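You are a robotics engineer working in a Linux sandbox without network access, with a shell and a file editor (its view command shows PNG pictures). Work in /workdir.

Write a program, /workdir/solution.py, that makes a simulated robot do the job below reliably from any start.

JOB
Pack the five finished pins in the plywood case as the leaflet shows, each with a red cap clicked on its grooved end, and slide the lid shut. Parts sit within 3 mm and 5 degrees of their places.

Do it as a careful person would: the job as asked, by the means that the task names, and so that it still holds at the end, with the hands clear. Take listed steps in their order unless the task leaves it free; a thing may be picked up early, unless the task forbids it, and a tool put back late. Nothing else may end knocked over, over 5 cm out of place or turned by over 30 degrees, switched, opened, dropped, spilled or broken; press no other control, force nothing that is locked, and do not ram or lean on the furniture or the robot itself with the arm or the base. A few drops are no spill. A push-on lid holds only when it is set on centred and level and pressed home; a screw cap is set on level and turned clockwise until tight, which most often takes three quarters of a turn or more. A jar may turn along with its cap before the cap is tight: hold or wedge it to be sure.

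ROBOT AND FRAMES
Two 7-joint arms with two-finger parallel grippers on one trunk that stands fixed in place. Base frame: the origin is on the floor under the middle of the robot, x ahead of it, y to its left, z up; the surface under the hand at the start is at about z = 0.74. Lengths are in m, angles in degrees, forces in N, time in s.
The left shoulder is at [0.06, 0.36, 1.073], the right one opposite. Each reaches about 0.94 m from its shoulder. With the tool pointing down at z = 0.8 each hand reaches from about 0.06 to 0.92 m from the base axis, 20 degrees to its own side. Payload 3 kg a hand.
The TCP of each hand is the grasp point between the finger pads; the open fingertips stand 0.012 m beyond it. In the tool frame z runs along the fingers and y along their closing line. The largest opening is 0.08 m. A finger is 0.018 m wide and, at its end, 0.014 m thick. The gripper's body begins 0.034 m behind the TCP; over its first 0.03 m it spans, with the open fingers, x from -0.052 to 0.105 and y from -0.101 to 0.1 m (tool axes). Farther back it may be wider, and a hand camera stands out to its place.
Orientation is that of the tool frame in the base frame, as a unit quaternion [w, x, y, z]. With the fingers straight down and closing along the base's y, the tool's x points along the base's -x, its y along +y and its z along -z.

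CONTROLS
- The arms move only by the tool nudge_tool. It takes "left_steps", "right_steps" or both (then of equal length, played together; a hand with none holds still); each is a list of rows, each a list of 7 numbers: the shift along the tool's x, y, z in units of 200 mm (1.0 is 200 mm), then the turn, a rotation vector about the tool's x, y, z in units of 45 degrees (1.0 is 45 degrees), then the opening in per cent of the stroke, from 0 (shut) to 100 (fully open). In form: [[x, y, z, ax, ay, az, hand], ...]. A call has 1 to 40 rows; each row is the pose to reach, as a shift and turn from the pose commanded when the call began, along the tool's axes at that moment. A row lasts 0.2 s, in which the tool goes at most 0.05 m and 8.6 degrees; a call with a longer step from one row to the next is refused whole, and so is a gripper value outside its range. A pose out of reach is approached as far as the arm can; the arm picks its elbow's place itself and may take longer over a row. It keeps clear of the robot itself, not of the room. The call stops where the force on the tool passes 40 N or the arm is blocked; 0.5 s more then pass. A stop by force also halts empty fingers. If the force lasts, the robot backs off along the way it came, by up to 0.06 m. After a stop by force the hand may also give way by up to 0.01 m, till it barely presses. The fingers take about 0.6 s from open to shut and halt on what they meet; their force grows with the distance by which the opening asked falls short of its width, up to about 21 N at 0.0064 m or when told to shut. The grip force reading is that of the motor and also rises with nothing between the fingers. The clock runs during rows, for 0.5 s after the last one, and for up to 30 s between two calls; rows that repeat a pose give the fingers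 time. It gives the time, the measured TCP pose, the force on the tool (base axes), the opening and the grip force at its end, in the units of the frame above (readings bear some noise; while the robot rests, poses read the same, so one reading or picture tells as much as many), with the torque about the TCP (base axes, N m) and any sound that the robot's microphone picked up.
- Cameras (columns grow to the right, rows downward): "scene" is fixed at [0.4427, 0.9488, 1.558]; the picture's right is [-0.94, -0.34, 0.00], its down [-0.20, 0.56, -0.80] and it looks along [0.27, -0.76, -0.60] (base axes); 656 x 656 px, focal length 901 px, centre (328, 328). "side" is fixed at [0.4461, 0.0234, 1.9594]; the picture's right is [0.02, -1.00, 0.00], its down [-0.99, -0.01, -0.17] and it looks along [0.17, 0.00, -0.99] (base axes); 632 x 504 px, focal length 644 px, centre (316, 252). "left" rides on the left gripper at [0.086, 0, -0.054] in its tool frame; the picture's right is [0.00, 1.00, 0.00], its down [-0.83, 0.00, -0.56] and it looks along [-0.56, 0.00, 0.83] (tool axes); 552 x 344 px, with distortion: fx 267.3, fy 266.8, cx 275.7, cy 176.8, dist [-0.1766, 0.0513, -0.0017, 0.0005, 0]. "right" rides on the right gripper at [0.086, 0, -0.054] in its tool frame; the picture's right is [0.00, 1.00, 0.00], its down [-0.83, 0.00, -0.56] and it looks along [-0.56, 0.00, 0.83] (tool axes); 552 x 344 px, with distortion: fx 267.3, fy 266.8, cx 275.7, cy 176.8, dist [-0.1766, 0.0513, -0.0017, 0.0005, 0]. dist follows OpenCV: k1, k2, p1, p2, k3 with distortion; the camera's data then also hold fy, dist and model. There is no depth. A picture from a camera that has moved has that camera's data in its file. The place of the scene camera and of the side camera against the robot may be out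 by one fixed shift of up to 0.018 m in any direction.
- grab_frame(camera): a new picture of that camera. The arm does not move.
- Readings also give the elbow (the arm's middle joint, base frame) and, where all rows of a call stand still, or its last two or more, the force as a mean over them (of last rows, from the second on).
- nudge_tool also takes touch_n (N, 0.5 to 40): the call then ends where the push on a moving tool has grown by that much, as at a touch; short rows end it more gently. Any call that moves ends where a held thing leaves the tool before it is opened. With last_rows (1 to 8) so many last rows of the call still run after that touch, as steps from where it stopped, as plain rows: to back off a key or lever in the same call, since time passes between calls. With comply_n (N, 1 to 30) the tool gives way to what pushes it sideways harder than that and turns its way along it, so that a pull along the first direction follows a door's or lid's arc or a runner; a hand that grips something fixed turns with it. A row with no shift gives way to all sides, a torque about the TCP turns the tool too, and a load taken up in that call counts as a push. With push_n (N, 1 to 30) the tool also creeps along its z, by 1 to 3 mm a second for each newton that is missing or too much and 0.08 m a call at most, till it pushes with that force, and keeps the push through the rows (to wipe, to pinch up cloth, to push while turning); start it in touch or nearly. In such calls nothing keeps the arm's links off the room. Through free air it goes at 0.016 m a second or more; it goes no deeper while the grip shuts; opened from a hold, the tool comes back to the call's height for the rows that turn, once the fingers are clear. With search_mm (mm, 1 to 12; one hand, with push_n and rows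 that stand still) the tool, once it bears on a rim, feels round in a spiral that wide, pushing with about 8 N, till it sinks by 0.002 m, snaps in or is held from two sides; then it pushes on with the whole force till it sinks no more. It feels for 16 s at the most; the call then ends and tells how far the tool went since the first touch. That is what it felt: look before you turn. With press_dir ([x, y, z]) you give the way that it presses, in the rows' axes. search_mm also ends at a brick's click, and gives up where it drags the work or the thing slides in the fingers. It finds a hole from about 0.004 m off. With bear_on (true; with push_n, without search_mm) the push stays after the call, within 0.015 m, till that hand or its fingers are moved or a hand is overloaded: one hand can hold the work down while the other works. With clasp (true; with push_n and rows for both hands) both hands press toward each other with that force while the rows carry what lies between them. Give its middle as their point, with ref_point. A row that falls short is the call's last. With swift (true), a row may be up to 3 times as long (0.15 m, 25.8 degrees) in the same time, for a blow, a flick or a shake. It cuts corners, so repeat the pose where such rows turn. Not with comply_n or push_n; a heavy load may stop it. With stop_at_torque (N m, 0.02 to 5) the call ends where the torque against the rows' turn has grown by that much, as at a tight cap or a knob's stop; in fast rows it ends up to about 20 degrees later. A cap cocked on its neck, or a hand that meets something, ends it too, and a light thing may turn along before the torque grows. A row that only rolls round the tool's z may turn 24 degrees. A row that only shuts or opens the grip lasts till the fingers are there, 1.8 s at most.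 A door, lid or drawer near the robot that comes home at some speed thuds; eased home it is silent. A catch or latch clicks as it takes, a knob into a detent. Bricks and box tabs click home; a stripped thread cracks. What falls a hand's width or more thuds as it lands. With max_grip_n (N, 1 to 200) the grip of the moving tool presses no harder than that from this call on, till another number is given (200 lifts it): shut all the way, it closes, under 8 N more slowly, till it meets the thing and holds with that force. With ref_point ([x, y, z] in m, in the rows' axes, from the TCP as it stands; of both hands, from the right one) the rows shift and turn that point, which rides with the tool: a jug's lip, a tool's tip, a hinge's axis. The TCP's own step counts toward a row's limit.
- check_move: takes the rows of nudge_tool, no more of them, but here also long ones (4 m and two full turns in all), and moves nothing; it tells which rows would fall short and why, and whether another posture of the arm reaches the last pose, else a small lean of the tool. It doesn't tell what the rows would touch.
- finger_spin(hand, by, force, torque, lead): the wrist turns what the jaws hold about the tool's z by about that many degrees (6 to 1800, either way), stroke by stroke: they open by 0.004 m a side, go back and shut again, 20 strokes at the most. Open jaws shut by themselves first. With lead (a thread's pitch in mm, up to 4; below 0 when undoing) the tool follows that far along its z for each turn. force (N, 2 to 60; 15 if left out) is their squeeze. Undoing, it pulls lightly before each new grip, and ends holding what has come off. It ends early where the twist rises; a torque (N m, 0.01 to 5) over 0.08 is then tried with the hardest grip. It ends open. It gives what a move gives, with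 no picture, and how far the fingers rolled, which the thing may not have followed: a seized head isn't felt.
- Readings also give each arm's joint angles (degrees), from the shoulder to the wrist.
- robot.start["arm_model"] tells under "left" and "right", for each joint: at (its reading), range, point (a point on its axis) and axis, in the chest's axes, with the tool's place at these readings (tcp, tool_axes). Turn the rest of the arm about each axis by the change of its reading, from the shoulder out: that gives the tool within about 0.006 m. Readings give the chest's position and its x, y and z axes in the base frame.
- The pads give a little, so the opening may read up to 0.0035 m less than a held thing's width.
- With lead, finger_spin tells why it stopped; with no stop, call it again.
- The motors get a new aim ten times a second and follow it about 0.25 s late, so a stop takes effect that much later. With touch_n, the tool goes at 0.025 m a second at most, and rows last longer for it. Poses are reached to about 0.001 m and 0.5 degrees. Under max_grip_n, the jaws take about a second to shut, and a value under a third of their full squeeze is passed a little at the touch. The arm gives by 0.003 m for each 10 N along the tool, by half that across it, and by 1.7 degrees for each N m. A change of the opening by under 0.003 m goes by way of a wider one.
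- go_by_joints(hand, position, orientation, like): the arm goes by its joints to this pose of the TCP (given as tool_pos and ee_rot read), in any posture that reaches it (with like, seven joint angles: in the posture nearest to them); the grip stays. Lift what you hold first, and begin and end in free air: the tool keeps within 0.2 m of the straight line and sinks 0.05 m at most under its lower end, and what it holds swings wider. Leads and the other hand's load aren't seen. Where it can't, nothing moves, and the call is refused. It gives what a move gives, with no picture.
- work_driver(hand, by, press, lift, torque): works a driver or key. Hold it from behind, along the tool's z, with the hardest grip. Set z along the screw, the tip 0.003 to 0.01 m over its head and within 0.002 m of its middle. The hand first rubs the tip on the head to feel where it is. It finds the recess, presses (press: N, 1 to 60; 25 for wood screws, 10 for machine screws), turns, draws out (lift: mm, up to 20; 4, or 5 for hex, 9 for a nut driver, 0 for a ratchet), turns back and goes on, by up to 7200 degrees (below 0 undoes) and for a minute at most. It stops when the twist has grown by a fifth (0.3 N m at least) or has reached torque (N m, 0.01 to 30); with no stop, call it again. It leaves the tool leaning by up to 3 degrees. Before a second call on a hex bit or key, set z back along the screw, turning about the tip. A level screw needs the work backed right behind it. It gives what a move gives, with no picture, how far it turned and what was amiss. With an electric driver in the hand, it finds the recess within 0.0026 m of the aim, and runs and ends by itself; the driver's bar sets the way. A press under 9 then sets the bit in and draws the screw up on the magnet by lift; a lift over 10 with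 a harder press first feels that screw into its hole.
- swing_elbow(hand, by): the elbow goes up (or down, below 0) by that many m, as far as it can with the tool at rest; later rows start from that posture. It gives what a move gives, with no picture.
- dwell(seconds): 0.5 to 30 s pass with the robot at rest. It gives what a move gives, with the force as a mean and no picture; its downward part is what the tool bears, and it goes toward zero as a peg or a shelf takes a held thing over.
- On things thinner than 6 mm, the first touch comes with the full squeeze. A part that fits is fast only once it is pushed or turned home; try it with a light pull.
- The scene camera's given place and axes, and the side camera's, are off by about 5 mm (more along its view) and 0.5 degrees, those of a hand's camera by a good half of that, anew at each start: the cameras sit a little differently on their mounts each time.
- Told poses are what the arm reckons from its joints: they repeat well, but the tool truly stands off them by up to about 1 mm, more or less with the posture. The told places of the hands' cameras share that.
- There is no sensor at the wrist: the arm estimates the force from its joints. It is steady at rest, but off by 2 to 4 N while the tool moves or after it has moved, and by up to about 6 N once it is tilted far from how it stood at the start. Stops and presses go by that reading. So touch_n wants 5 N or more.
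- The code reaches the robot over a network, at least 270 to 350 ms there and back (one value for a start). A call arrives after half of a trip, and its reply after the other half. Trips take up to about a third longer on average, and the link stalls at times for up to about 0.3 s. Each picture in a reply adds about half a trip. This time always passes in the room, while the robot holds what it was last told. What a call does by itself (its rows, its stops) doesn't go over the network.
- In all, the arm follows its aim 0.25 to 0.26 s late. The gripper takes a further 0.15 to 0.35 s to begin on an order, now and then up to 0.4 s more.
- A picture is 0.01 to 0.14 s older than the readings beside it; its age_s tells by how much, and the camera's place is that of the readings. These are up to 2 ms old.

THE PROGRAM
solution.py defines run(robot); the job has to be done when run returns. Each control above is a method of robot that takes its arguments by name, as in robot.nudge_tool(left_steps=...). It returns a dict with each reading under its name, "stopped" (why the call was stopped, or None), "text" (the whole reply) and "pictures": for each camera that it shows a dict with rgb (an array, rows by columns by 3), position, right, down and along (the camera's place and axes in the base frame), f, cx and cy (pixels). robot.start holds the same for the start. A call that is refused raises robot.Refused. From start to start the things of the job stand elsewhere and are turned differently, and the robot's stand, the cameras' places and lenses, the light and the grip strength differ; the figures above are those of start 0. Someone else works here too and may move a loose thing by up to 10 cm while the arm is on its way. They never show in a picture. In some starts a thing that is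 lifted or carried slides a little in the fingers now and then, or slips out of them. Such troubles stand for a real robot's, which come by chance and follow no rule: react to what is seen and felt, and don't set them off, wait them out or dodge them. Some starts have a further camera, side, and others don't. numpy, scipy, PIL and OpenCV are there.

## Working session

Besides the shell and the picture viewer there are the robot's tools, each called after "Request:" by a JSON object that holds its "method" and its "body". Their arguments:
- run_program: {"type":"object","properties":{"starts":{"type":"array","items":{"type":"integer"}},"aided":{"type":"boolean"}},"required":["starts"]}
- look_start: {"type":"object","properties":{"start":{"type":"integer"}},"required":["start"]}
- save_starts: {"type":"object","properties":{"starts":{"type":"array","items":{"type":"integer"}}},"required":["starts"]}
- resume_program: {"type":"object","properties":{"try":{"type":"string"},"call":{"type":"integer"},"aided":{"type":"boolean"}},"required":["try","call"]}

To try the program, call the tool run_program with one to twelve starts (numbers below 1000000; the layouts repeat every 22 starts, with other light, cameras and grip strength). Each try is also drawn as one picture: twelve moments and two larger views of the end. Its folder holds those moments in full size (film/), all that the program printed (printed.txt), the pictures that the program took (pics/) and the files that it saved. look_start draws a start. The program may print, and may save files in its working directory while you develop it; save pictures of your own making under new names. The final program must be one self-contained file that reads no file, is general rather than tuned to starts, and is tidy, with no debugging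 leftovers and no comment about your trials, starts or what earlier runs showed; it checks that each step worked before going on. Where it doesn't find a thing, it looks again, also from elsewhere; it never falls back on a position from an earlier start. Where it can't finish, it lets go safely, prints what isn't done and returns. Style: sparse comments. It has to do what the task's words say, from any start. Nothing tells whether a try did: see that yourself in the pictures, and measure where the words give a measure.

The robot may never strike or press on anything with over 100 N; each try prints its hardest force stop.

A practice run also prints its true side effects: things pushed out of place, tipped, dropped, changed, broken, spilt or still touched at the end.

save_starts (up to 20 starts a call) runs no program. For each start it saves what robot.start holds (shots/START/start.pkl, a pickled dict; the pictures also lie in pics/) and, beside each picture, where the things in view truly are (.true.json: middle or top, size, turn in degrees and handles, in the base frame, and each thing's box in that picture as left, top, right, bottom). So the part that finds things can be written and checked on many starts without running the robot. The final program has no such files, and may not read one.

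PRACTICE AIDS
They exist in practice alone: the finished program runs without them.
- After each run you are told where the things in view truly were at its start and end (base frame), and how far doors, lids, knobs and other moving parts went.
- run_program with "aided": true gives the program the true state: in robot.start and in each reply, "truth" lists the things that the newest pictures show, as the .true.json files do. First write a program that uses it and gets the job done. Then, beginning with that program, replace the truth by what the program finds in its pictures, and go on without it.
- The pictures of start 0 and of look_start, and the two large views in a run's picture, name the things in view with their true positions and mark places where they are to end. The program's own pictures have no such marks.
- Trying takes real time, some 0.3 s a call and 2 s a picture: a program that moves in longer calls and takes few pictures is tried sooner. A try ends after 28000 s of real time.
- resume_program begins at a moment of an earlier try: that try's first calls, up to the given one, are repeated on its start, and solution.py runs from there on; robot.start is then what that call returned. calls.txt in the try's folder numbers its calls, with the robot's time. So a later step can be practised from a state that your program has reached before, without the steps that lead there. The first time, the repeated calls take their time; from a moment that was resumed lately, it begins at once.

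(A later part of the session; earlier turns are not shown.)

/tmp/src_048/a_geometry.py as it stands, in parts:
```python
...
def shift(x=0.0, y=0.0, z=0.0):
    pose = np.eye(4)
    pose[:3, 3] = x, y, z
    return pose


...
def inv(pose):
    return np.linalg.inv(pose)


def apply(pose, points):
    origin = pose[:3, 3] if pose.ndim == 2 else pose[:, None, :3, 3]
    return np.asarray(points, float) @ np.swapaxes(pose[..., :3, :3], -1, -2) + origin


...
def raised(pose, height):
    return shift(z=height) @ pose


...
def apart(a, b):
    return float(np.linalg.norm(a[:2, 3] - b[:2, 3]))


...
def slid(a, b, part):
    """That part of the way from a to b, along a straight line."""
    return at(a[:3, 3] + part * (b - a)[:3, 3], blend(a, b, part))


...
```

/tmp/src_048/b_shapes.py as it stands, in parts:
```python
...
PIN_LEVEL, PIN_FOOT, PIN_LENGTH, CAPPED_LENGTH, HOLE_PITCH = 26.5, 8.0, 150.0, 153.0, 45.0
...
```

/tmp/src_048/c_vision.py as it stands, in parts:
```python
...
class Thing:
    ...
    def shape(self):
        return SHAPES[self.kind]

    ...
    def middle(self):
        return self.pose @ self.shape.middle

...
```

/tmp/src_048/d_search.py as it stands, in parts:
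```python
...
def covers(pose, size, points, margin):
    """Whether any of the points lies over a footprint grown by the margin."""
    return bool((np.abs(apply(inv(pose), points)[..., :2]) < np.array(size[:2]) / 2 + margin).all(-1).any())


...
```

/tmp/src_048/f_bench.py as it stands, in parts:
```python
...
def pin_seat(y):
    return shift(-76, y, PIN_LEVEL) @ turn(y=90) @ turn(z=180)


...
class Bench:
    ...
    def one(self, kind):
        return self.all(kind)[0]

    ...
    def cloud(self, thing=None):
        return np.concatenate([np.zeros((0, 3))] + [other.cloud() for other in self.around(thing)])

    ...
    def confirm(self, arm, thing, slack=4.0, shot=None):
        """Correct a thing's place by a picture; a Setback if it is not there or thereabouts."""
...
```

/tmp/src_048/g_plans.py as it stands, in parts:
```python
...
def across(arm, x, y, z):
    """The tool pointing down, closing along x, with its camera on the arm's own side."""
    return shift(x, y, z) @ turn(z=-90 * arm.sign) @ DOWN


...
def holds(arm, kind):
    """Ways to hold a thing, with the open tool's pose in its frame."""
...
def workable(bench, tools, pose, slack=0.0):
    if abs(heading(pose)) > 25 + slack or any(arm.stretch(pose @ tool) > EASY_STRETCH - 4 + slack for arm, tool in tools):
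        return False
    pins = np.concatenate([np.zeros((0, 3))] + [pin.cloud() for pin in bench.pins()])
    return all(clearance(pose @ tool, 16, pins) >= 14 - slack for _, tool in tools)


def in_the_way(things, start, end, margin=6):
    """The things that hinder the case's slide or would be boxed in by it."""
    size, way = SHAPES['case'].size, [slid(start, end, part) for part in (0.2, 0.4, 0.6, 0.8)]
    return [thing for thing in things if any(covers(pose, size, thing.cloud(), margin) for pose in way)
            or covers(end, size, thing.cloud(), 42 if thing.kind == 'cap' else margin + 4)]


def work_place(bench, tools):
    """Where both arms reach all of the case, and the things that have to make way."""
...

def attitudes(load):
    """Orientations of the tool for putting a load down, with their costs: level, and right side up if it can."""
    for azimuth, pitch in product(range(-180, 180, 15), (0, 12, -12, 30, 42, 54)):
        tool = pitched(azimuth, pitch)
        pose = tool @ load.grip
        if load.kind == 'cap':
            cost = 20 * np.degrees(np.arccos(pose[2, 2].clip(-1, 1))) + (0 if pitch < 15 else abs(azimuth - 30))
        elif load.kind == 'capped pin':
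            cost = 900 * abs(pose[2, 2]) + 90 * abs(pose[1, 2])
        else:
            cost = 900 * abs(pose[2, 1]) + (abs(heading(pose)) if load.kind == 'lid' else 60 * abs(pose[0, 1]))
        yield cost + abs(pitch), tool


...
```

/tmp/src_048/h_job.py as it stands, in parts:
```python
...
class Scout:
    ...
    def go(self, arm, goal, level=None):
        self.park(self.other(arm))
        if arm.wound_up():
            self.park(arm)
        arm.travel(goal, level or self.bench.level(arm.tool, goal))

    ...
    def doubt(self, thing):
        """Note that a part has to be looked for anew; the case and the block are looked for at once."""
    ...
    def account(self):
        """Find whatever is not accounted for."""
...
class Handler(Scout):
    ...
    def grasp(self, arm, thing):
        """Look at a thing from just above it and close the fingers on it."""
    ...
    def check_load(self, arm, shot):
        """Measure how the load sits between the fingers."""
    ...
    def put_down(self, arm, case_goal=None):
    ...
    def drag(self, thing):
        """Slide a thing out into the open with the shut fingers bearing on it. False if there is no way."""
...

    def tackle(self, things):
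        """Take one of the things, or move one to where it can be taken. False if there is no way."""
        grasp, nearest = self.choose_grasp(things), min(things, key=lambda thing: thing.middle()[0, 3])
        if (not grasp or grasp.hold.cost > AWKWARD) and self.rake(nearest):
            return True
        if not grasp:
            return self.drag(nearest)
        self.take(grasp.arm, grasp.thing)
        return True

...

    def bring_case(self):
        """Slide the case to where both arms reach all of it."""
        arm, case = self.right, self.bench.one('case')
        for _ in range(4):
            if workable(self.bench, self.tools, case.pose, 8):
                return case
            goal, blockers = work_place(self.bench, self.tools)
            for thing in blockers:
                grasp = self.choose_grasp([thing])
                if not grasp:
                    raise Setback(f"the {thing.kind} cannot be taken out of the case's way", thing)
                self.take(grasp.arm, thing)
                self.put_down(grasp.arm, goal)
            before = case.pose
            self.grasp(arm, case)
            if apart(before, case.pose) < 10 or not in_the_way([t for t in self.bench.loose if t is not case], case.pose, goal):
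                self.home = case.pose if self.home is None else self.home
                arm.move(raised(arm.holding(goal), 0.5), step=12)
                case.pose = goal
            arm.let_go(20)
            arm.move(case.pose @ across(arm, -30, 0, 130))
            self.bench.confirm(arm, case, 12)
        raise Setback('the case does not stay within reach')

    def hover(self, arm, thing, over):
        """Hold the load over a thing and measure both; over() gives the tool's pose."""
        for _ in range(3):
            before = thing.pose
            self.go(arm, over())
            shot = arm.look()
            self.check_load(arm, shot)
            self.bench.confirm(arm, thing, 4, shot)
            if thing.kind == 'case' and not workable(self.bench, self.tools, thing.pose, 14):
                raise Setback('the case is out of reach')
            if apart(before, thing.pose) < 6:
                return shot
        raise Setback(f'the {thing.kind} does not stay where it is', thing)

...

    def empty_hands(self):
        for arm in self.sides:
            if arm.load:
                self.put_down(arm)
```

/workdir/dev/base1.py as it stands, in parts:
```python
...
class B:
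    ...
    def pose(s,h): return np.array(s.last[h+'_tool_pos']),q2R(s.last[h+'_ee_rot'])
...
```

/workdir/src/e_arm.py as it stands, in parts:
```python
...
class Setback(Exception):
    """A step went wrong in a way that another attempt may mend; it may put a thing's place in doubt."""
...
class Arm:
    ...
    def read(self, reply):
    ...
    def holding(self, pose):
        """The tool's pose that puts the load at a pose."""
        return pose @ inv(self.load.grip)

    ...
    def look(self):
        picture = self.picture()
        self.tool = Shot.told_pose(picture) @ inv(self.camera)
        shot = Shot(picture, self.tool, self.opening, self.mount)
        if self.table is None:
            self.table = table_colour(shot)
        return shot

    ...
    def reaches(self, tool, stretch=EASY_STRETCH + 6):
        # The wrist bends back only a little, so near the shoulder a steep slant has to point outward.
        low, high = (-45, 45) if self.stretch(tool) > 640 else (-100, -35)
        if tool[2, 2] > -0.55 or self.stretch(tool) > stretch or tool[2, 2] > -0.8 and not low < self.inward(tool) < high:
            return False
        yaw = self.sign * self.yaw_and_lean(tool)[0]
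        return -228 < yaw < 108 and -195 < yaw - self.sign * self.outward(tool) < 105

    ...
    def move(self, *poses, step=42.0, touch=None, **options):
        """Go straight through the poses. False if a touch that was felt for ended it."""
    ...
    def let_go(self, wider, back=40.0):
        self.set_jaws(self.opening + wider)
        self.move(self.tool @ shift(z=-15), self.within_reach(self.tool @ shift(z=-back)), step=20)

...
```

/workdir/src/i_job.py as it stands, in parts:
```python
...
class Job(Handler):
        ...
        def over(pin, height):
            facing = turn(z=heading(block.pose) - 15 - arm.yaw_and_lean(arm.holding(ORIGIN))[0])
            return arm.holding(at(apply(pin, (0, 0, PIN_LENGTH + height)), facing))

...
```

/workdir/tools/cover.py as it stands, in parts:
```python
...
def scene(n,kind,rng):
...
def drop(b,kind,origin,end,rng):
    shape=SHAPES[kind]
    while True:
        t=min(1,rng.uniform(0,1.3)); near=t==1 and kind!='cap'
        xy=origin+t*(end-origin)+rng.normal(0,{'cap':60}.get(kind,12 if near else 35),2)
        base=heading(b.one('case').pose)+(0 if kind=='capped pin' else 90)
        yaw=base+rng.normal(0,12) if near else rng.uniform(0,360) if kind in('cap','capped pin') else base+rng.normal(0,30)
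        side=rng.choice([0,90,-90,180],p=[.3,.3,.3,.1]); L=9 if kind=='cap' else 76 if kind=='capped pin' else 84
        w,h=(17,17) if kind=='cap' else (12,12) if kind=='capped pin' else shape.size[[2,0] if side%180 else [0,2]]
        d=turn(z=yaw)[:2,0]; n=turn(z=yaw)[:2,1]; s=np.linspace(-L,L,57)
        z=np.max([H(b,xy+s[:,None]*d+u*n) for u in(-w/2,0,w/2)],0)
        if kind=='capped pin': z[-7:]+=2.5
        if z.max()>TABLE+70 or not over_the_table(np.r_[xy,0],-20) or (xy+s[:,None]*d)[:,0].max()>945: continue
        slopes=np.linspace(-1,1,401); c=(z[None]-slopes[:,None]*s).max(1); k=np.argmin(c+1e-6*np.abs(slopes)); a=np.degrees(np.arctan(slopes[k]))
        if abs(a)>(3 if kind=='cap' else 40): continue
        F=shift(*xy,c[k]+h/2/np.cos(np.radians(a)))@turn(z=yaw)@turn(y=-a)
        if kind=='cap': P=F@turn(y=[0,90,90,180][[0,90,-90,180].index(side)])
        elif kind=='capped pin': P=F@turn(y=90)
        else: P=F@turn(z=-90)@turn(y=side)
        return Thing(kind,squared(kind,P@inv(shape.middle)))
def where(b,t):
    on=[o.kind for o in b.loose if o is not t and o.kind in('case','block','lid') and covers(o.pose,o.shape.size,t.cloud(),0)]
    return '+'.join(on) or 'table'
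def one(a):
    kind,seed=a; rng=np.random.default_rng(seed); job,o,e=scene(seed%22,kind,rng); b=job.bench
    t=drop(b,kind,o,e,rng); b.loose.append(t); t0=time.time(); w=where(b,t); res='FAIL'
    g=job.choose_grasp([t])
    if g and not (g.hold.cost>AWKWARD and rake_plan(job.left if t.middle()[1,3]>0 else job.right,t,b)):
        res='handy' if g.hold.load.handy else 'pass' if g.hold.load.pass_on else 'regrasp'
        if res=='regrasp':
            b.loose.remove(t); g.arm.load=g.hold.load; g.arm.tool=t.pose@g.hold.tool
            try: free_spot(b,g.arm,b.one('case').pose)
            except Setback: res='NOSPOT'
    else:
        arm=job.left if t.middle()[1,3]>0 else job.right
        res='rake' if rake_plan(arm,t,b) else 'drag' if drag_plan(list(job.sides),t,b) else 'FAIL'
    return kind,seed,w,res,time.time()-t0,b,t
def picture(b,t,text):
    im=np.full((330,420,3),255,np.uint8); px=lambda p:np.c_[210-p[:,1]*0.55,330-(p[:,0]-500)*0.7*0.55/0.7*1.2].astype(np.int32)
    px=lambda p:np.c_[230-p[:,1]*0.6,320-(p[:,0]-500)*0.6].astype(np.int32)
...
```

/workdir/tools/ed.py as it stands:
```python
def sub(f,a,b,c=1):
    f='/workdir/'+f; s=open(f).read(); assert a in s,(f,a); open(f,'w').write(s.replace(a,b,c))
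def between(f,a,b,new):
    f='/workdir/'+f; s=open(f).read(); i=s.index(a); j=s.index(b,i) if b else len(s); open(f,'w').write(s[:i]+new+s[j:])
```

View /workdir/view/a.png

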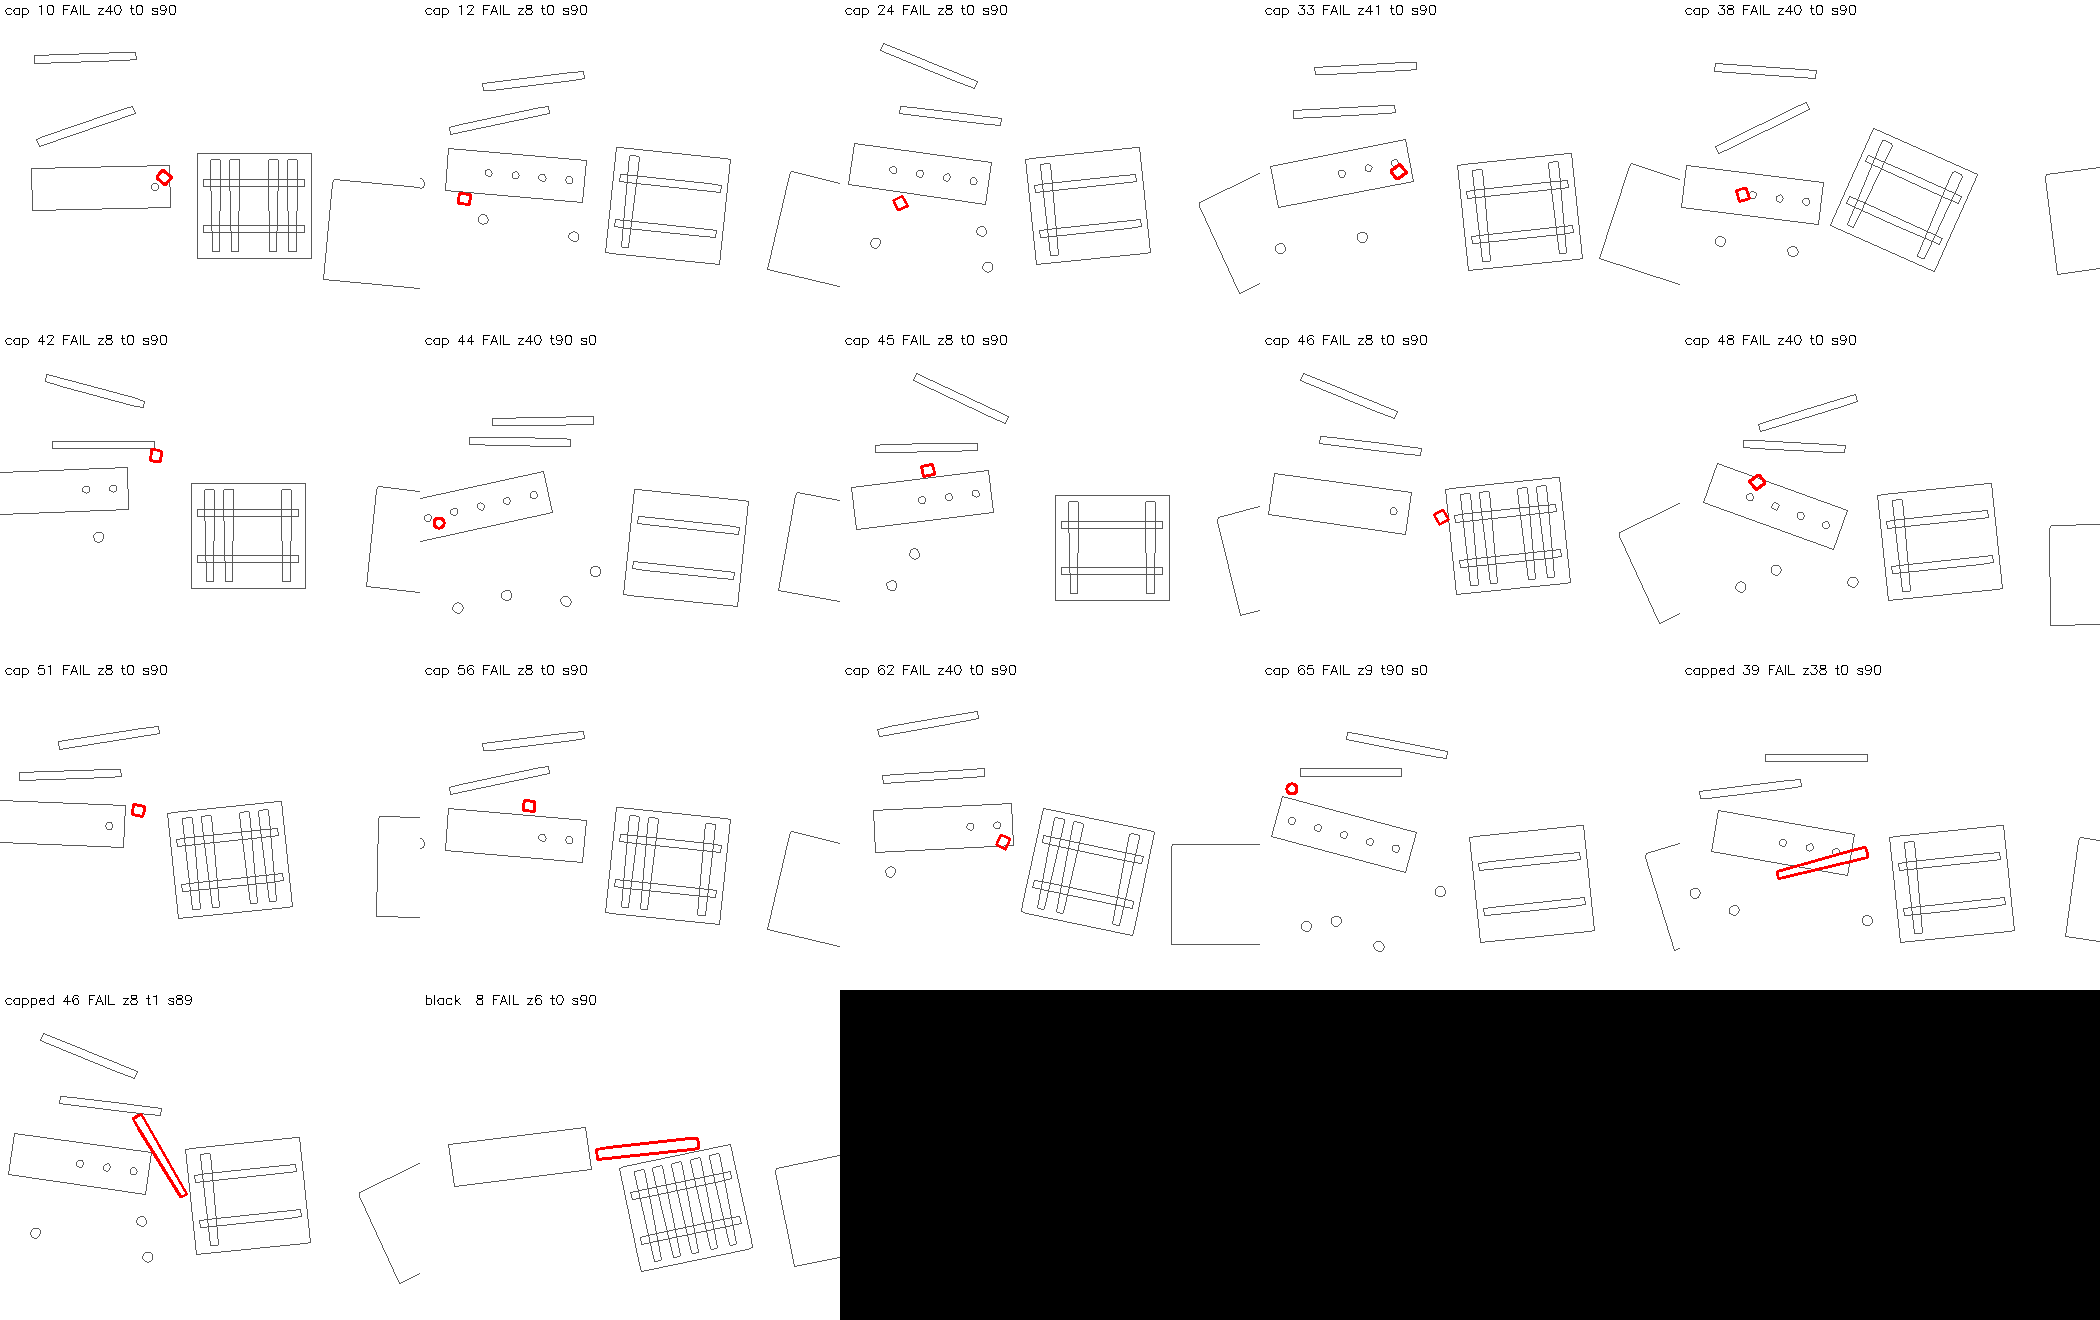

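```bash
cd /workdir && cp -r src /tmp/src_049 && ./py - <<'EOF'
from ed import *
sub('src/g_plans.py', '''def attitudes(load):''', '''def place_apart(arm, thing, bench):
    """A place for the case that leaves more room round a thing beside it; or None."""
    case, hold = bench.one('case'), next(holds(arm, 'case'))
    others = [other for other in bench.loose if other not in (case, thing)]

    def room(pose):
        return min(100.0, (np.abs(apply(inv(pose), thing.cloud())) - case.shape.size / 2)[:, :2].max(1).min())

    def serves(pose):
        return (room(pose) > room(case.pose) + 25 and room(slid(case.pose, pose, 0.2)) > room(case.pose)
                and 625 < pose[0, 3] < 800 and arm.reaches(pose @ hold.tool) and not in_the_way(others, case.pose, pose))

    if covers(case.pose, case.shape.size, thing.middle()[:3, 3], 0):
        return None
    places = [shift(x, y) @ case.pose for x, y in product(range(-100, 101, 10), repeat=2)]
    return max(filter(serves, places), key=lambda pose: room(pose) - apart(pose, case.pose) / 4, default=None)


def attitudes(load):''')
sub('src/h_job.py', '''    def tackle(self, things):
        """Take one of the things, or move one to where it can be taken. False if there is no way."""''', '''    def make_room(self, thing):
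        """Slide the case away from a thing that it hems in. False if there is no way."""
        goal = place_apart(self.right, thing, self.bench)
        if goal is None:
            return False
        self.slide_case(goal)
        self.doubt(thing)
        return True

    def tackle(self, things):
        """Take one of the things, or get nearer to that. False if there is no way."""''')
sub('src/h_job.py', "            return self.drag(nearest)\n", "            return self.drag(nearest) or self.make_room(nearest)\n")
between('src/h_job.py', "    def bring_case(self):", "    def hover(self", '''    def slide_case(self, goal):
        arm, case = self.right, self.bench.one('case')
        before = case.pose
        self.grasp(arm, case)
        if apart(before, case.pose) < 10 or not in_the_way([t for t in self.bench.loose if t is not case], case.pose, goal):
            self.home = case.pose if self.home is None else self.home
            arm.move(raised(arm.holding(goal), 0.5), step=12)
            case.pose = goal
        arm.let_go(20)
        arm.move(case.pose @ across(arm, -30, 0, 130))
        self.bench.confirm(arm, case, 12)

    def bring_case(self):
        """Get the case to where both arms reach all of it."""
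        case = self.bench.one('case')
        for _ in range(10):
            if workable(self.bench, self.tools, case.pose, 8):
                return case
            goal, blockers = work_place(self.bench, self.tools)
            if not blockers:
                self.slide_case(goal)
            elif any(self.tackle([thing]) for thing in blockers):
                self.empty_hands(goal)
                self.account()
            else:
                raise Setback(f"the {blockers[0].kind} cannot be taken out of the case's way", blockers[0])
        raise Setback('the case does not stay within reach')

''')
sub('src/h_job.py', '''    def empty_hands(self):
        for arm in self.sides:
            if arm.load:
                self.put_down(arm)''', '''    def empty_hands(self, case_goal=None):
        for arm in self.sides:
            if arm.load:
                self.put_down(arm, case_goal)''')
sub('src/f_bench.py', "shift(-76, y, PIN_LEVEL)", "shift(-75.5, y, PIN_LEVEL)")
EOF
sed -n '/def make_room/,/def hover/p' src/h_job.py; cat tools/ed.py
python3 - <<'EOF'
s=open('/workdir/tools/cover.py').read()
s=s.replace("yaw=base+rng.normal(0,12) if near else rng.uniform(0,360) if kind in('cap','capped pin') else base+rng.normal(0,30)","yaw=base+rng.normal(0,12) if near else rng.uniform(0,360) if kind!='beech comb' else base+rng.normal(0,30)")
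s=s.replace("""def one(a):
    kind,seed=a; rng=np.random.default_rng(seed); job,o,e=scene(seed%22,kind,rng); b=job.bench
    t=drop(b,kind,o,e,rng); b.loose.append(t); t0=time.time(); w=where(b,t); res='FAIL'
    g=""","""def one(a):
    kind,seed=a; rng=np.random.default_rng(seed); job,o,e=scene(seed%22,kind,rng); b=job.bench
    t=drop(b,kind,o,e,rng); b.loose.append(t); t0=time.time(); w=where(b,t)
    res=judge(job,b,t)
    for _ in range(2):
        goal=place_apart(job.right,t,b) if res=='FAIL' else None
        if goal is not None:
            old=b.one('case').pose; b.one('case').pose=goal; res=judge(job,b,t); res=res if res.isupper() else 'room+'+res
            if res=='FAIL': b.one('case').pose=old
        if res=='FAIL' and kind in('cap','capped pin'):
            b.drawn=4 if kind=='cap' else 5; b.loose=[x for x in b.loose if x.kind!='cap' or x is t]
            res=judge(job,b,t); res=res if res.isupper() else 'later+'+res
        else: break
    return kind,seed,w,res,time.time()-t0,b,t
def judge(job,b,t):
    g=""")
s=s.replace("""else 'FAIL'
    return kind,seed,w,res,time.time()-t0,b,t""","""else 'FAIL'
    return res""")
open('/workdir/tools/cover.py','w').write(s)
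EOF
time timeout 570 ./py tools/cover.py 200 black
```

```text
    def make_room(self, thing):
        """Slide the case away from a thing that it hems in. False if there is no way."""
        goal = place_apart(self.right, thing, self.bench)
        if goal is None:
            return False
        self.slide_case(goal)
        self.doubt(thing)
        return True

    def tackle(self, things):
        """Take one of the things, or get nearer to that. False if there is no way."""
        grasp, nearest = self.choose_grasp(things), min(things, key=lambda thing: thing.middle()[0, 3])
        if (not grasp or grasp.hold.cost > AWKWARD) and self.rake(nearest):
            return True
        if not grasp:
            return self.drag(nearest) or self.make_room(nearest)
        self.take(grasp.arm, grasp.thing)
        return True

    def fetch(self, kind):
        """Get a part into a hand as it has to be held for packing; returns that arm. What has fallen comes first."""
        for _ in range(10):
            self.account()
            things = self.bench.all(kind)
            groups = [[thing for thing in things if thing.stands() == stands] for stands in (False, True)]
            if not any(map(self.tackle, filter(None, groups))):
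                raise Setback(f'no {kind} can be grasped where it is', *things[:1])
            for arm in [arm for arm in self.sides if arm.load]:
                while arm.load.pass_on:
                    arm = self.hand_over(arm)
                if arm.load.handy:
                    return arm
                self.put_down(arm)
        raise Setback(f'no {kind} can be grasped as it has to be')

    def slide_case(self, goal):
        arm, case = self.right, self.bench.one('case')
        before = case.pose
        self.grasp(arm, case)
        if apart(before, case.pose) < 10 or not in_the_way([t for t in self.bench.loose if t is not case], case.pose, goal):
            self.home = case.pose if self.home is None else self.home
            arm.move(raised(arm.holding(goal), 0.5), step=12)
            case.pose = goal
        arm.let_go(20)
        arm.move(case.pose @ across(arm, -30, 0, 130))
        self.bench.confirm(arm, case, 12)

    def bring_case(self):
        """Get the case to where both arms reach all of it."""
        case = self.bench.one('case')
        for _ in range(10):
            if workable(self.bench, self.tools, case.pose, 8):
                return case
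            goal, blockers = work_place(self.bench, self.tools)
            if not blockers:
                self.slide_case(goal)
            elif any(self.tackle([thing]) for thing in blockers):
                self.empty_hands(goal)
                self.account()
            else:
                raise Setback(f"the {blockers[0].kind} cannot be taken out of the case's way", blockers[0])
        raise Setback('the case does not stay within reach')

    def hover(self, arm, thing, over):
def sub(f,a,b,c=1):
    f='/workdir/'+f; s=open(f).read(); assert a in s,(f,a); open(f,'w').write(s.replace(a,b,c))
def between(f,a,b,new):
    f='/workdir/'+f; s=open(f).read(); i=s.index(a); j=s.index(b,i) if b else len(s); open(f,'w').write(s[:i]+new+s[j:])
black comb {'drag': 7, 'rake': 24, 'handy': 43, 'pass': 103, 'regrasp': 20, 'room+rake': 2, 'room+pass': 1} bad: {} max 14s
real	1m44.709s
user	3m22.474s
sys	0m4.048s
```

```bash
cd /workdir && ./py - <<'EOF'
from ed import *
sub('src/h_job.py', '''        for _ in range(3):
            before = thing.pose
            self.go(arm, over())
            shot = arm.look()
            self.check_load(arm, shot)
            self.bench.confirm(arm, thing, 4, shot)
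            if thing.kind == 'case' and not workable(self.bench, self.tools, thing.pose, 14):
                raise Setback('the case is out of reach')
''', '''        for _ in range(3):
            before = thing.pose
            if thing.kind == 'case' and not workable(self.bench, self.tools, before, 10):
                raise Setback('the case is out of reach')
            self.go(arm, over())
            shot = arm.look()
            self.check_load(arm, shot)
            self.bench.confirm(arm, thing, 4, shot)
''')
EOF
./py tools/snap.py runs/049_start266 301 && tools/build.sh dev/x_resume.py
```

```text
Traceback (most recent call last):
  File "/workdir/tools/snap.py", line 3, in <module>
    S=pickle.load(open('/workdir/runs/%s/snap.pkl'%sys.argv[1],'rb'))
                  ~~~~^^^^^^^^^^^^^^^^^^^^^^^^^^^^^^^^^^^^^^^^^^^^^^
FileNotFoundError: [Errno 2] No such file or directory: '/workdir/runs/runs/049_start266/snap.pkl'
```

Request:
{"method": "resume_program", "body": {"try": "049_start266", "call": 301}}

```text
start 266: the program ran to its end; ended at 1300 s after 206 calls; force stops 0; side effects: none; picture: runs/050_start266/film.png
truly, at the start (base frame, m): plywood case middle [0.75, -0.029, 0.769], turned -82.0 degrees; beech comb middle [0.877, -0.288, 0.75], turned -85.0 degrees; black comb middle [0.84, 0.199, 0.748], turned -97.0 degrees; beech comb middle [0.811, -0.281, 0.75], turned -97.0 degrees; black comb middle [0.923, 0.235, 0.748], turned -112.0 degrees; finished steel pin middle [0.755, 0.339, 0.823], turned -98.0 degrees; finished steel pin middle [0.75, 0.294, 0.823], turned -98.0 degrees; finished steel pin middle [0.744, 0.25, 0.823], turned -98.0 degrees; finished steel pin middle [0.738, 0.205, 0.823], turned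 -98.0 degrees; finished steel pin middle [0.732, 0.161, 0.823], turned -98.0 degrees; sliding plywood lid middle [0.657, -0.329, 0.752], turned -65.0 degrees; red end cap middle [0.576, 0.327, 0.749], turned -120.0 degrees; red end cap middle [0.628, 0.324, 0.749], turned -62.0 degrees; red end cap middle [0.559, 0.199, 0.749], turned -92.0 degrees; red end cap middle [0.588, 0.137, 0.749], turned -122.0 degrees; red end cap middle [0.648, 0.147, 0.749], turned -53.0 degrees
truly, at the end (base frame, m): plywood case middle [0.691, -0.033, 0.769], turned -83.0 degrees; beech comb middle [0.653, -0.037, 0.756], turned -83.0 degrees; black comb middle [0.802, 0.098, 0.746], turned 159.0 degrees; beech comb middle [0.728, -0.029, 0.756], turned -83.0 degrees; black comb middle [0.729, -0.029, 0.775], turned -83.0 degrees; finished steel pin middle [0.681, 0.03, 0.766], turned -83.0 degrees; finished steel pin middle [0.696, -0.097, 0.766], turned -83.0 degrees; finished steel pin middle [0.685, -0.001, 0.766], turned -83.0 degrees; finished steel pin middle [0.693, -0.065, 0.766], turned -83.0 degrees; finished steel pin middle [0.69, -0.033, 0.766], turned -83.0 degrees; sliding plywood lid middle [0.657, -0.329, 0.752], turned -65.0 degrees; red end cap middle [0.765, -0.089, 0.766], turned -83.0 degrees; red end cap middle [0.753, 0.006, 0.766], turned -83.0 degrees; red end cap middle [0.75, 0.038, 0.766], turned -83.0 degrees; red end cap middle [0.762, -0.057, 0.766], turned -83.0 degrees; red end cap middle [0.758, -0.025, 0.766], turned 97.0 degrees
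[206] Not done, as a cap is nowhere to be seen. Still to go in: 2 x beech comb, 5 x capped pin, 2 x black comb, 1 x lid.
```

```bash
cd /workdir && ls src tools dev runs | head -150
```

```text
dev:
base0.py
base1.py
debug.py
x_bind.py
x_cfg.py
x_drag.py
x_drop.py
x_ins.py
x_lay.py
x_lay2.py
x_lid.py
x_off.py
x_reach.py
x_resume.py
x_side.py
x_survey.py
x_var.py
x_watch.py

runs:
003_start12
004_start0
005_start0
006_start0
007_start0
008_start0
009_start0
010_start1
010_start13
010_start17
010_start20
010_start8
010_start9
011_start0
012_start0
013_start1
013_start10
013_start17
013_start9
014_start1
014_start10
014_start2
014_start20
015_start10
015_start2
015_start20
015_start3
015_start4
015_start5
016_start3
017_start3
018_start6
018_start7
019_start7
020_start6
021_start6
022_start11
022_start14
022_start15
022_start16
023_start6
024_start6
025_start18
026_start18
027_start18
028_start18
029_start19
030_start21
031_start121
031_start124
032_start124
033_start124
034_start124
035_start124
036_start124
037_start124
038_start102
038_start103
038_start104
038_start106
038_start107
038_start109
039_start220
039_start221
039_start222
039_start223
039_start224
039_start225
039_start226
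039_start227
039_start228
039_start229
039_start230
039_start231
040_start224
041_start224
042_start232
042_start233
042_start234
042_start235
042_start236
042_start237
042_start238
042_start239
042_start240
042_start241
042_start242
042_start243
043_start233
044_start233
045_start224
046_start224
047_start224
048_start244
048_start245
048_start246
048_start247
048_start248
048_start249
048_start250
048_start251
048_start252
048_start253
048_start254
048_start255
049_start256
049_start257
049_start258
049_start259
049_start260
049_start261
049_start262
049_start263
049_start264
049_start265
049_start266
049_start267
050_start266

src:
a_geometry.py
b_shapes.py
c_vision.py
d_search.py
d_stray.py
e_arm.py
f_bench.py
g_plans.py
h_job.py
```

```bash
cd /workdir && cat tools/build.sh tools/snap.py && wc -l src/*
```

```text
#!/bin/bash
# build.sh final | build.sh [extra dev files]
cd /workdir
if [ "$1" = final ]; then cat src/[a-z]_*.py > solution.py; else cat src/[a-z]_*.py "$@" dev/debug.py > solution.py; fi
python3 -m py_compile solution.py && wc -l solution.py
# snap.py RUN n -> dev/x_resume.py
import pickle,sys
S=pickle.load(open('/workdir/runs/%s/snap.pkl'%sys.argv[1],'rb'))
if len(sys.argv)<3: print([(n,len(s['packed'])) for n,s in S.items()])
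else: open('/workdir/dev/x_resume.py','w').write('\nRESUME = %r\n'%pickle.dumps(S[int(sys.argv[2])]))
  133 src/a_geometry.py
  139 src/b_shapes.py
  239 src/c_vision.py
   86 src/d_search.py
  176 src/d_stray.py
  228 src/e_arm.py
  117 src/f_bench.py
  280 src/g_plans.py
  362 src/h_job.py
  210 src/i_job.py
 1970 total
```

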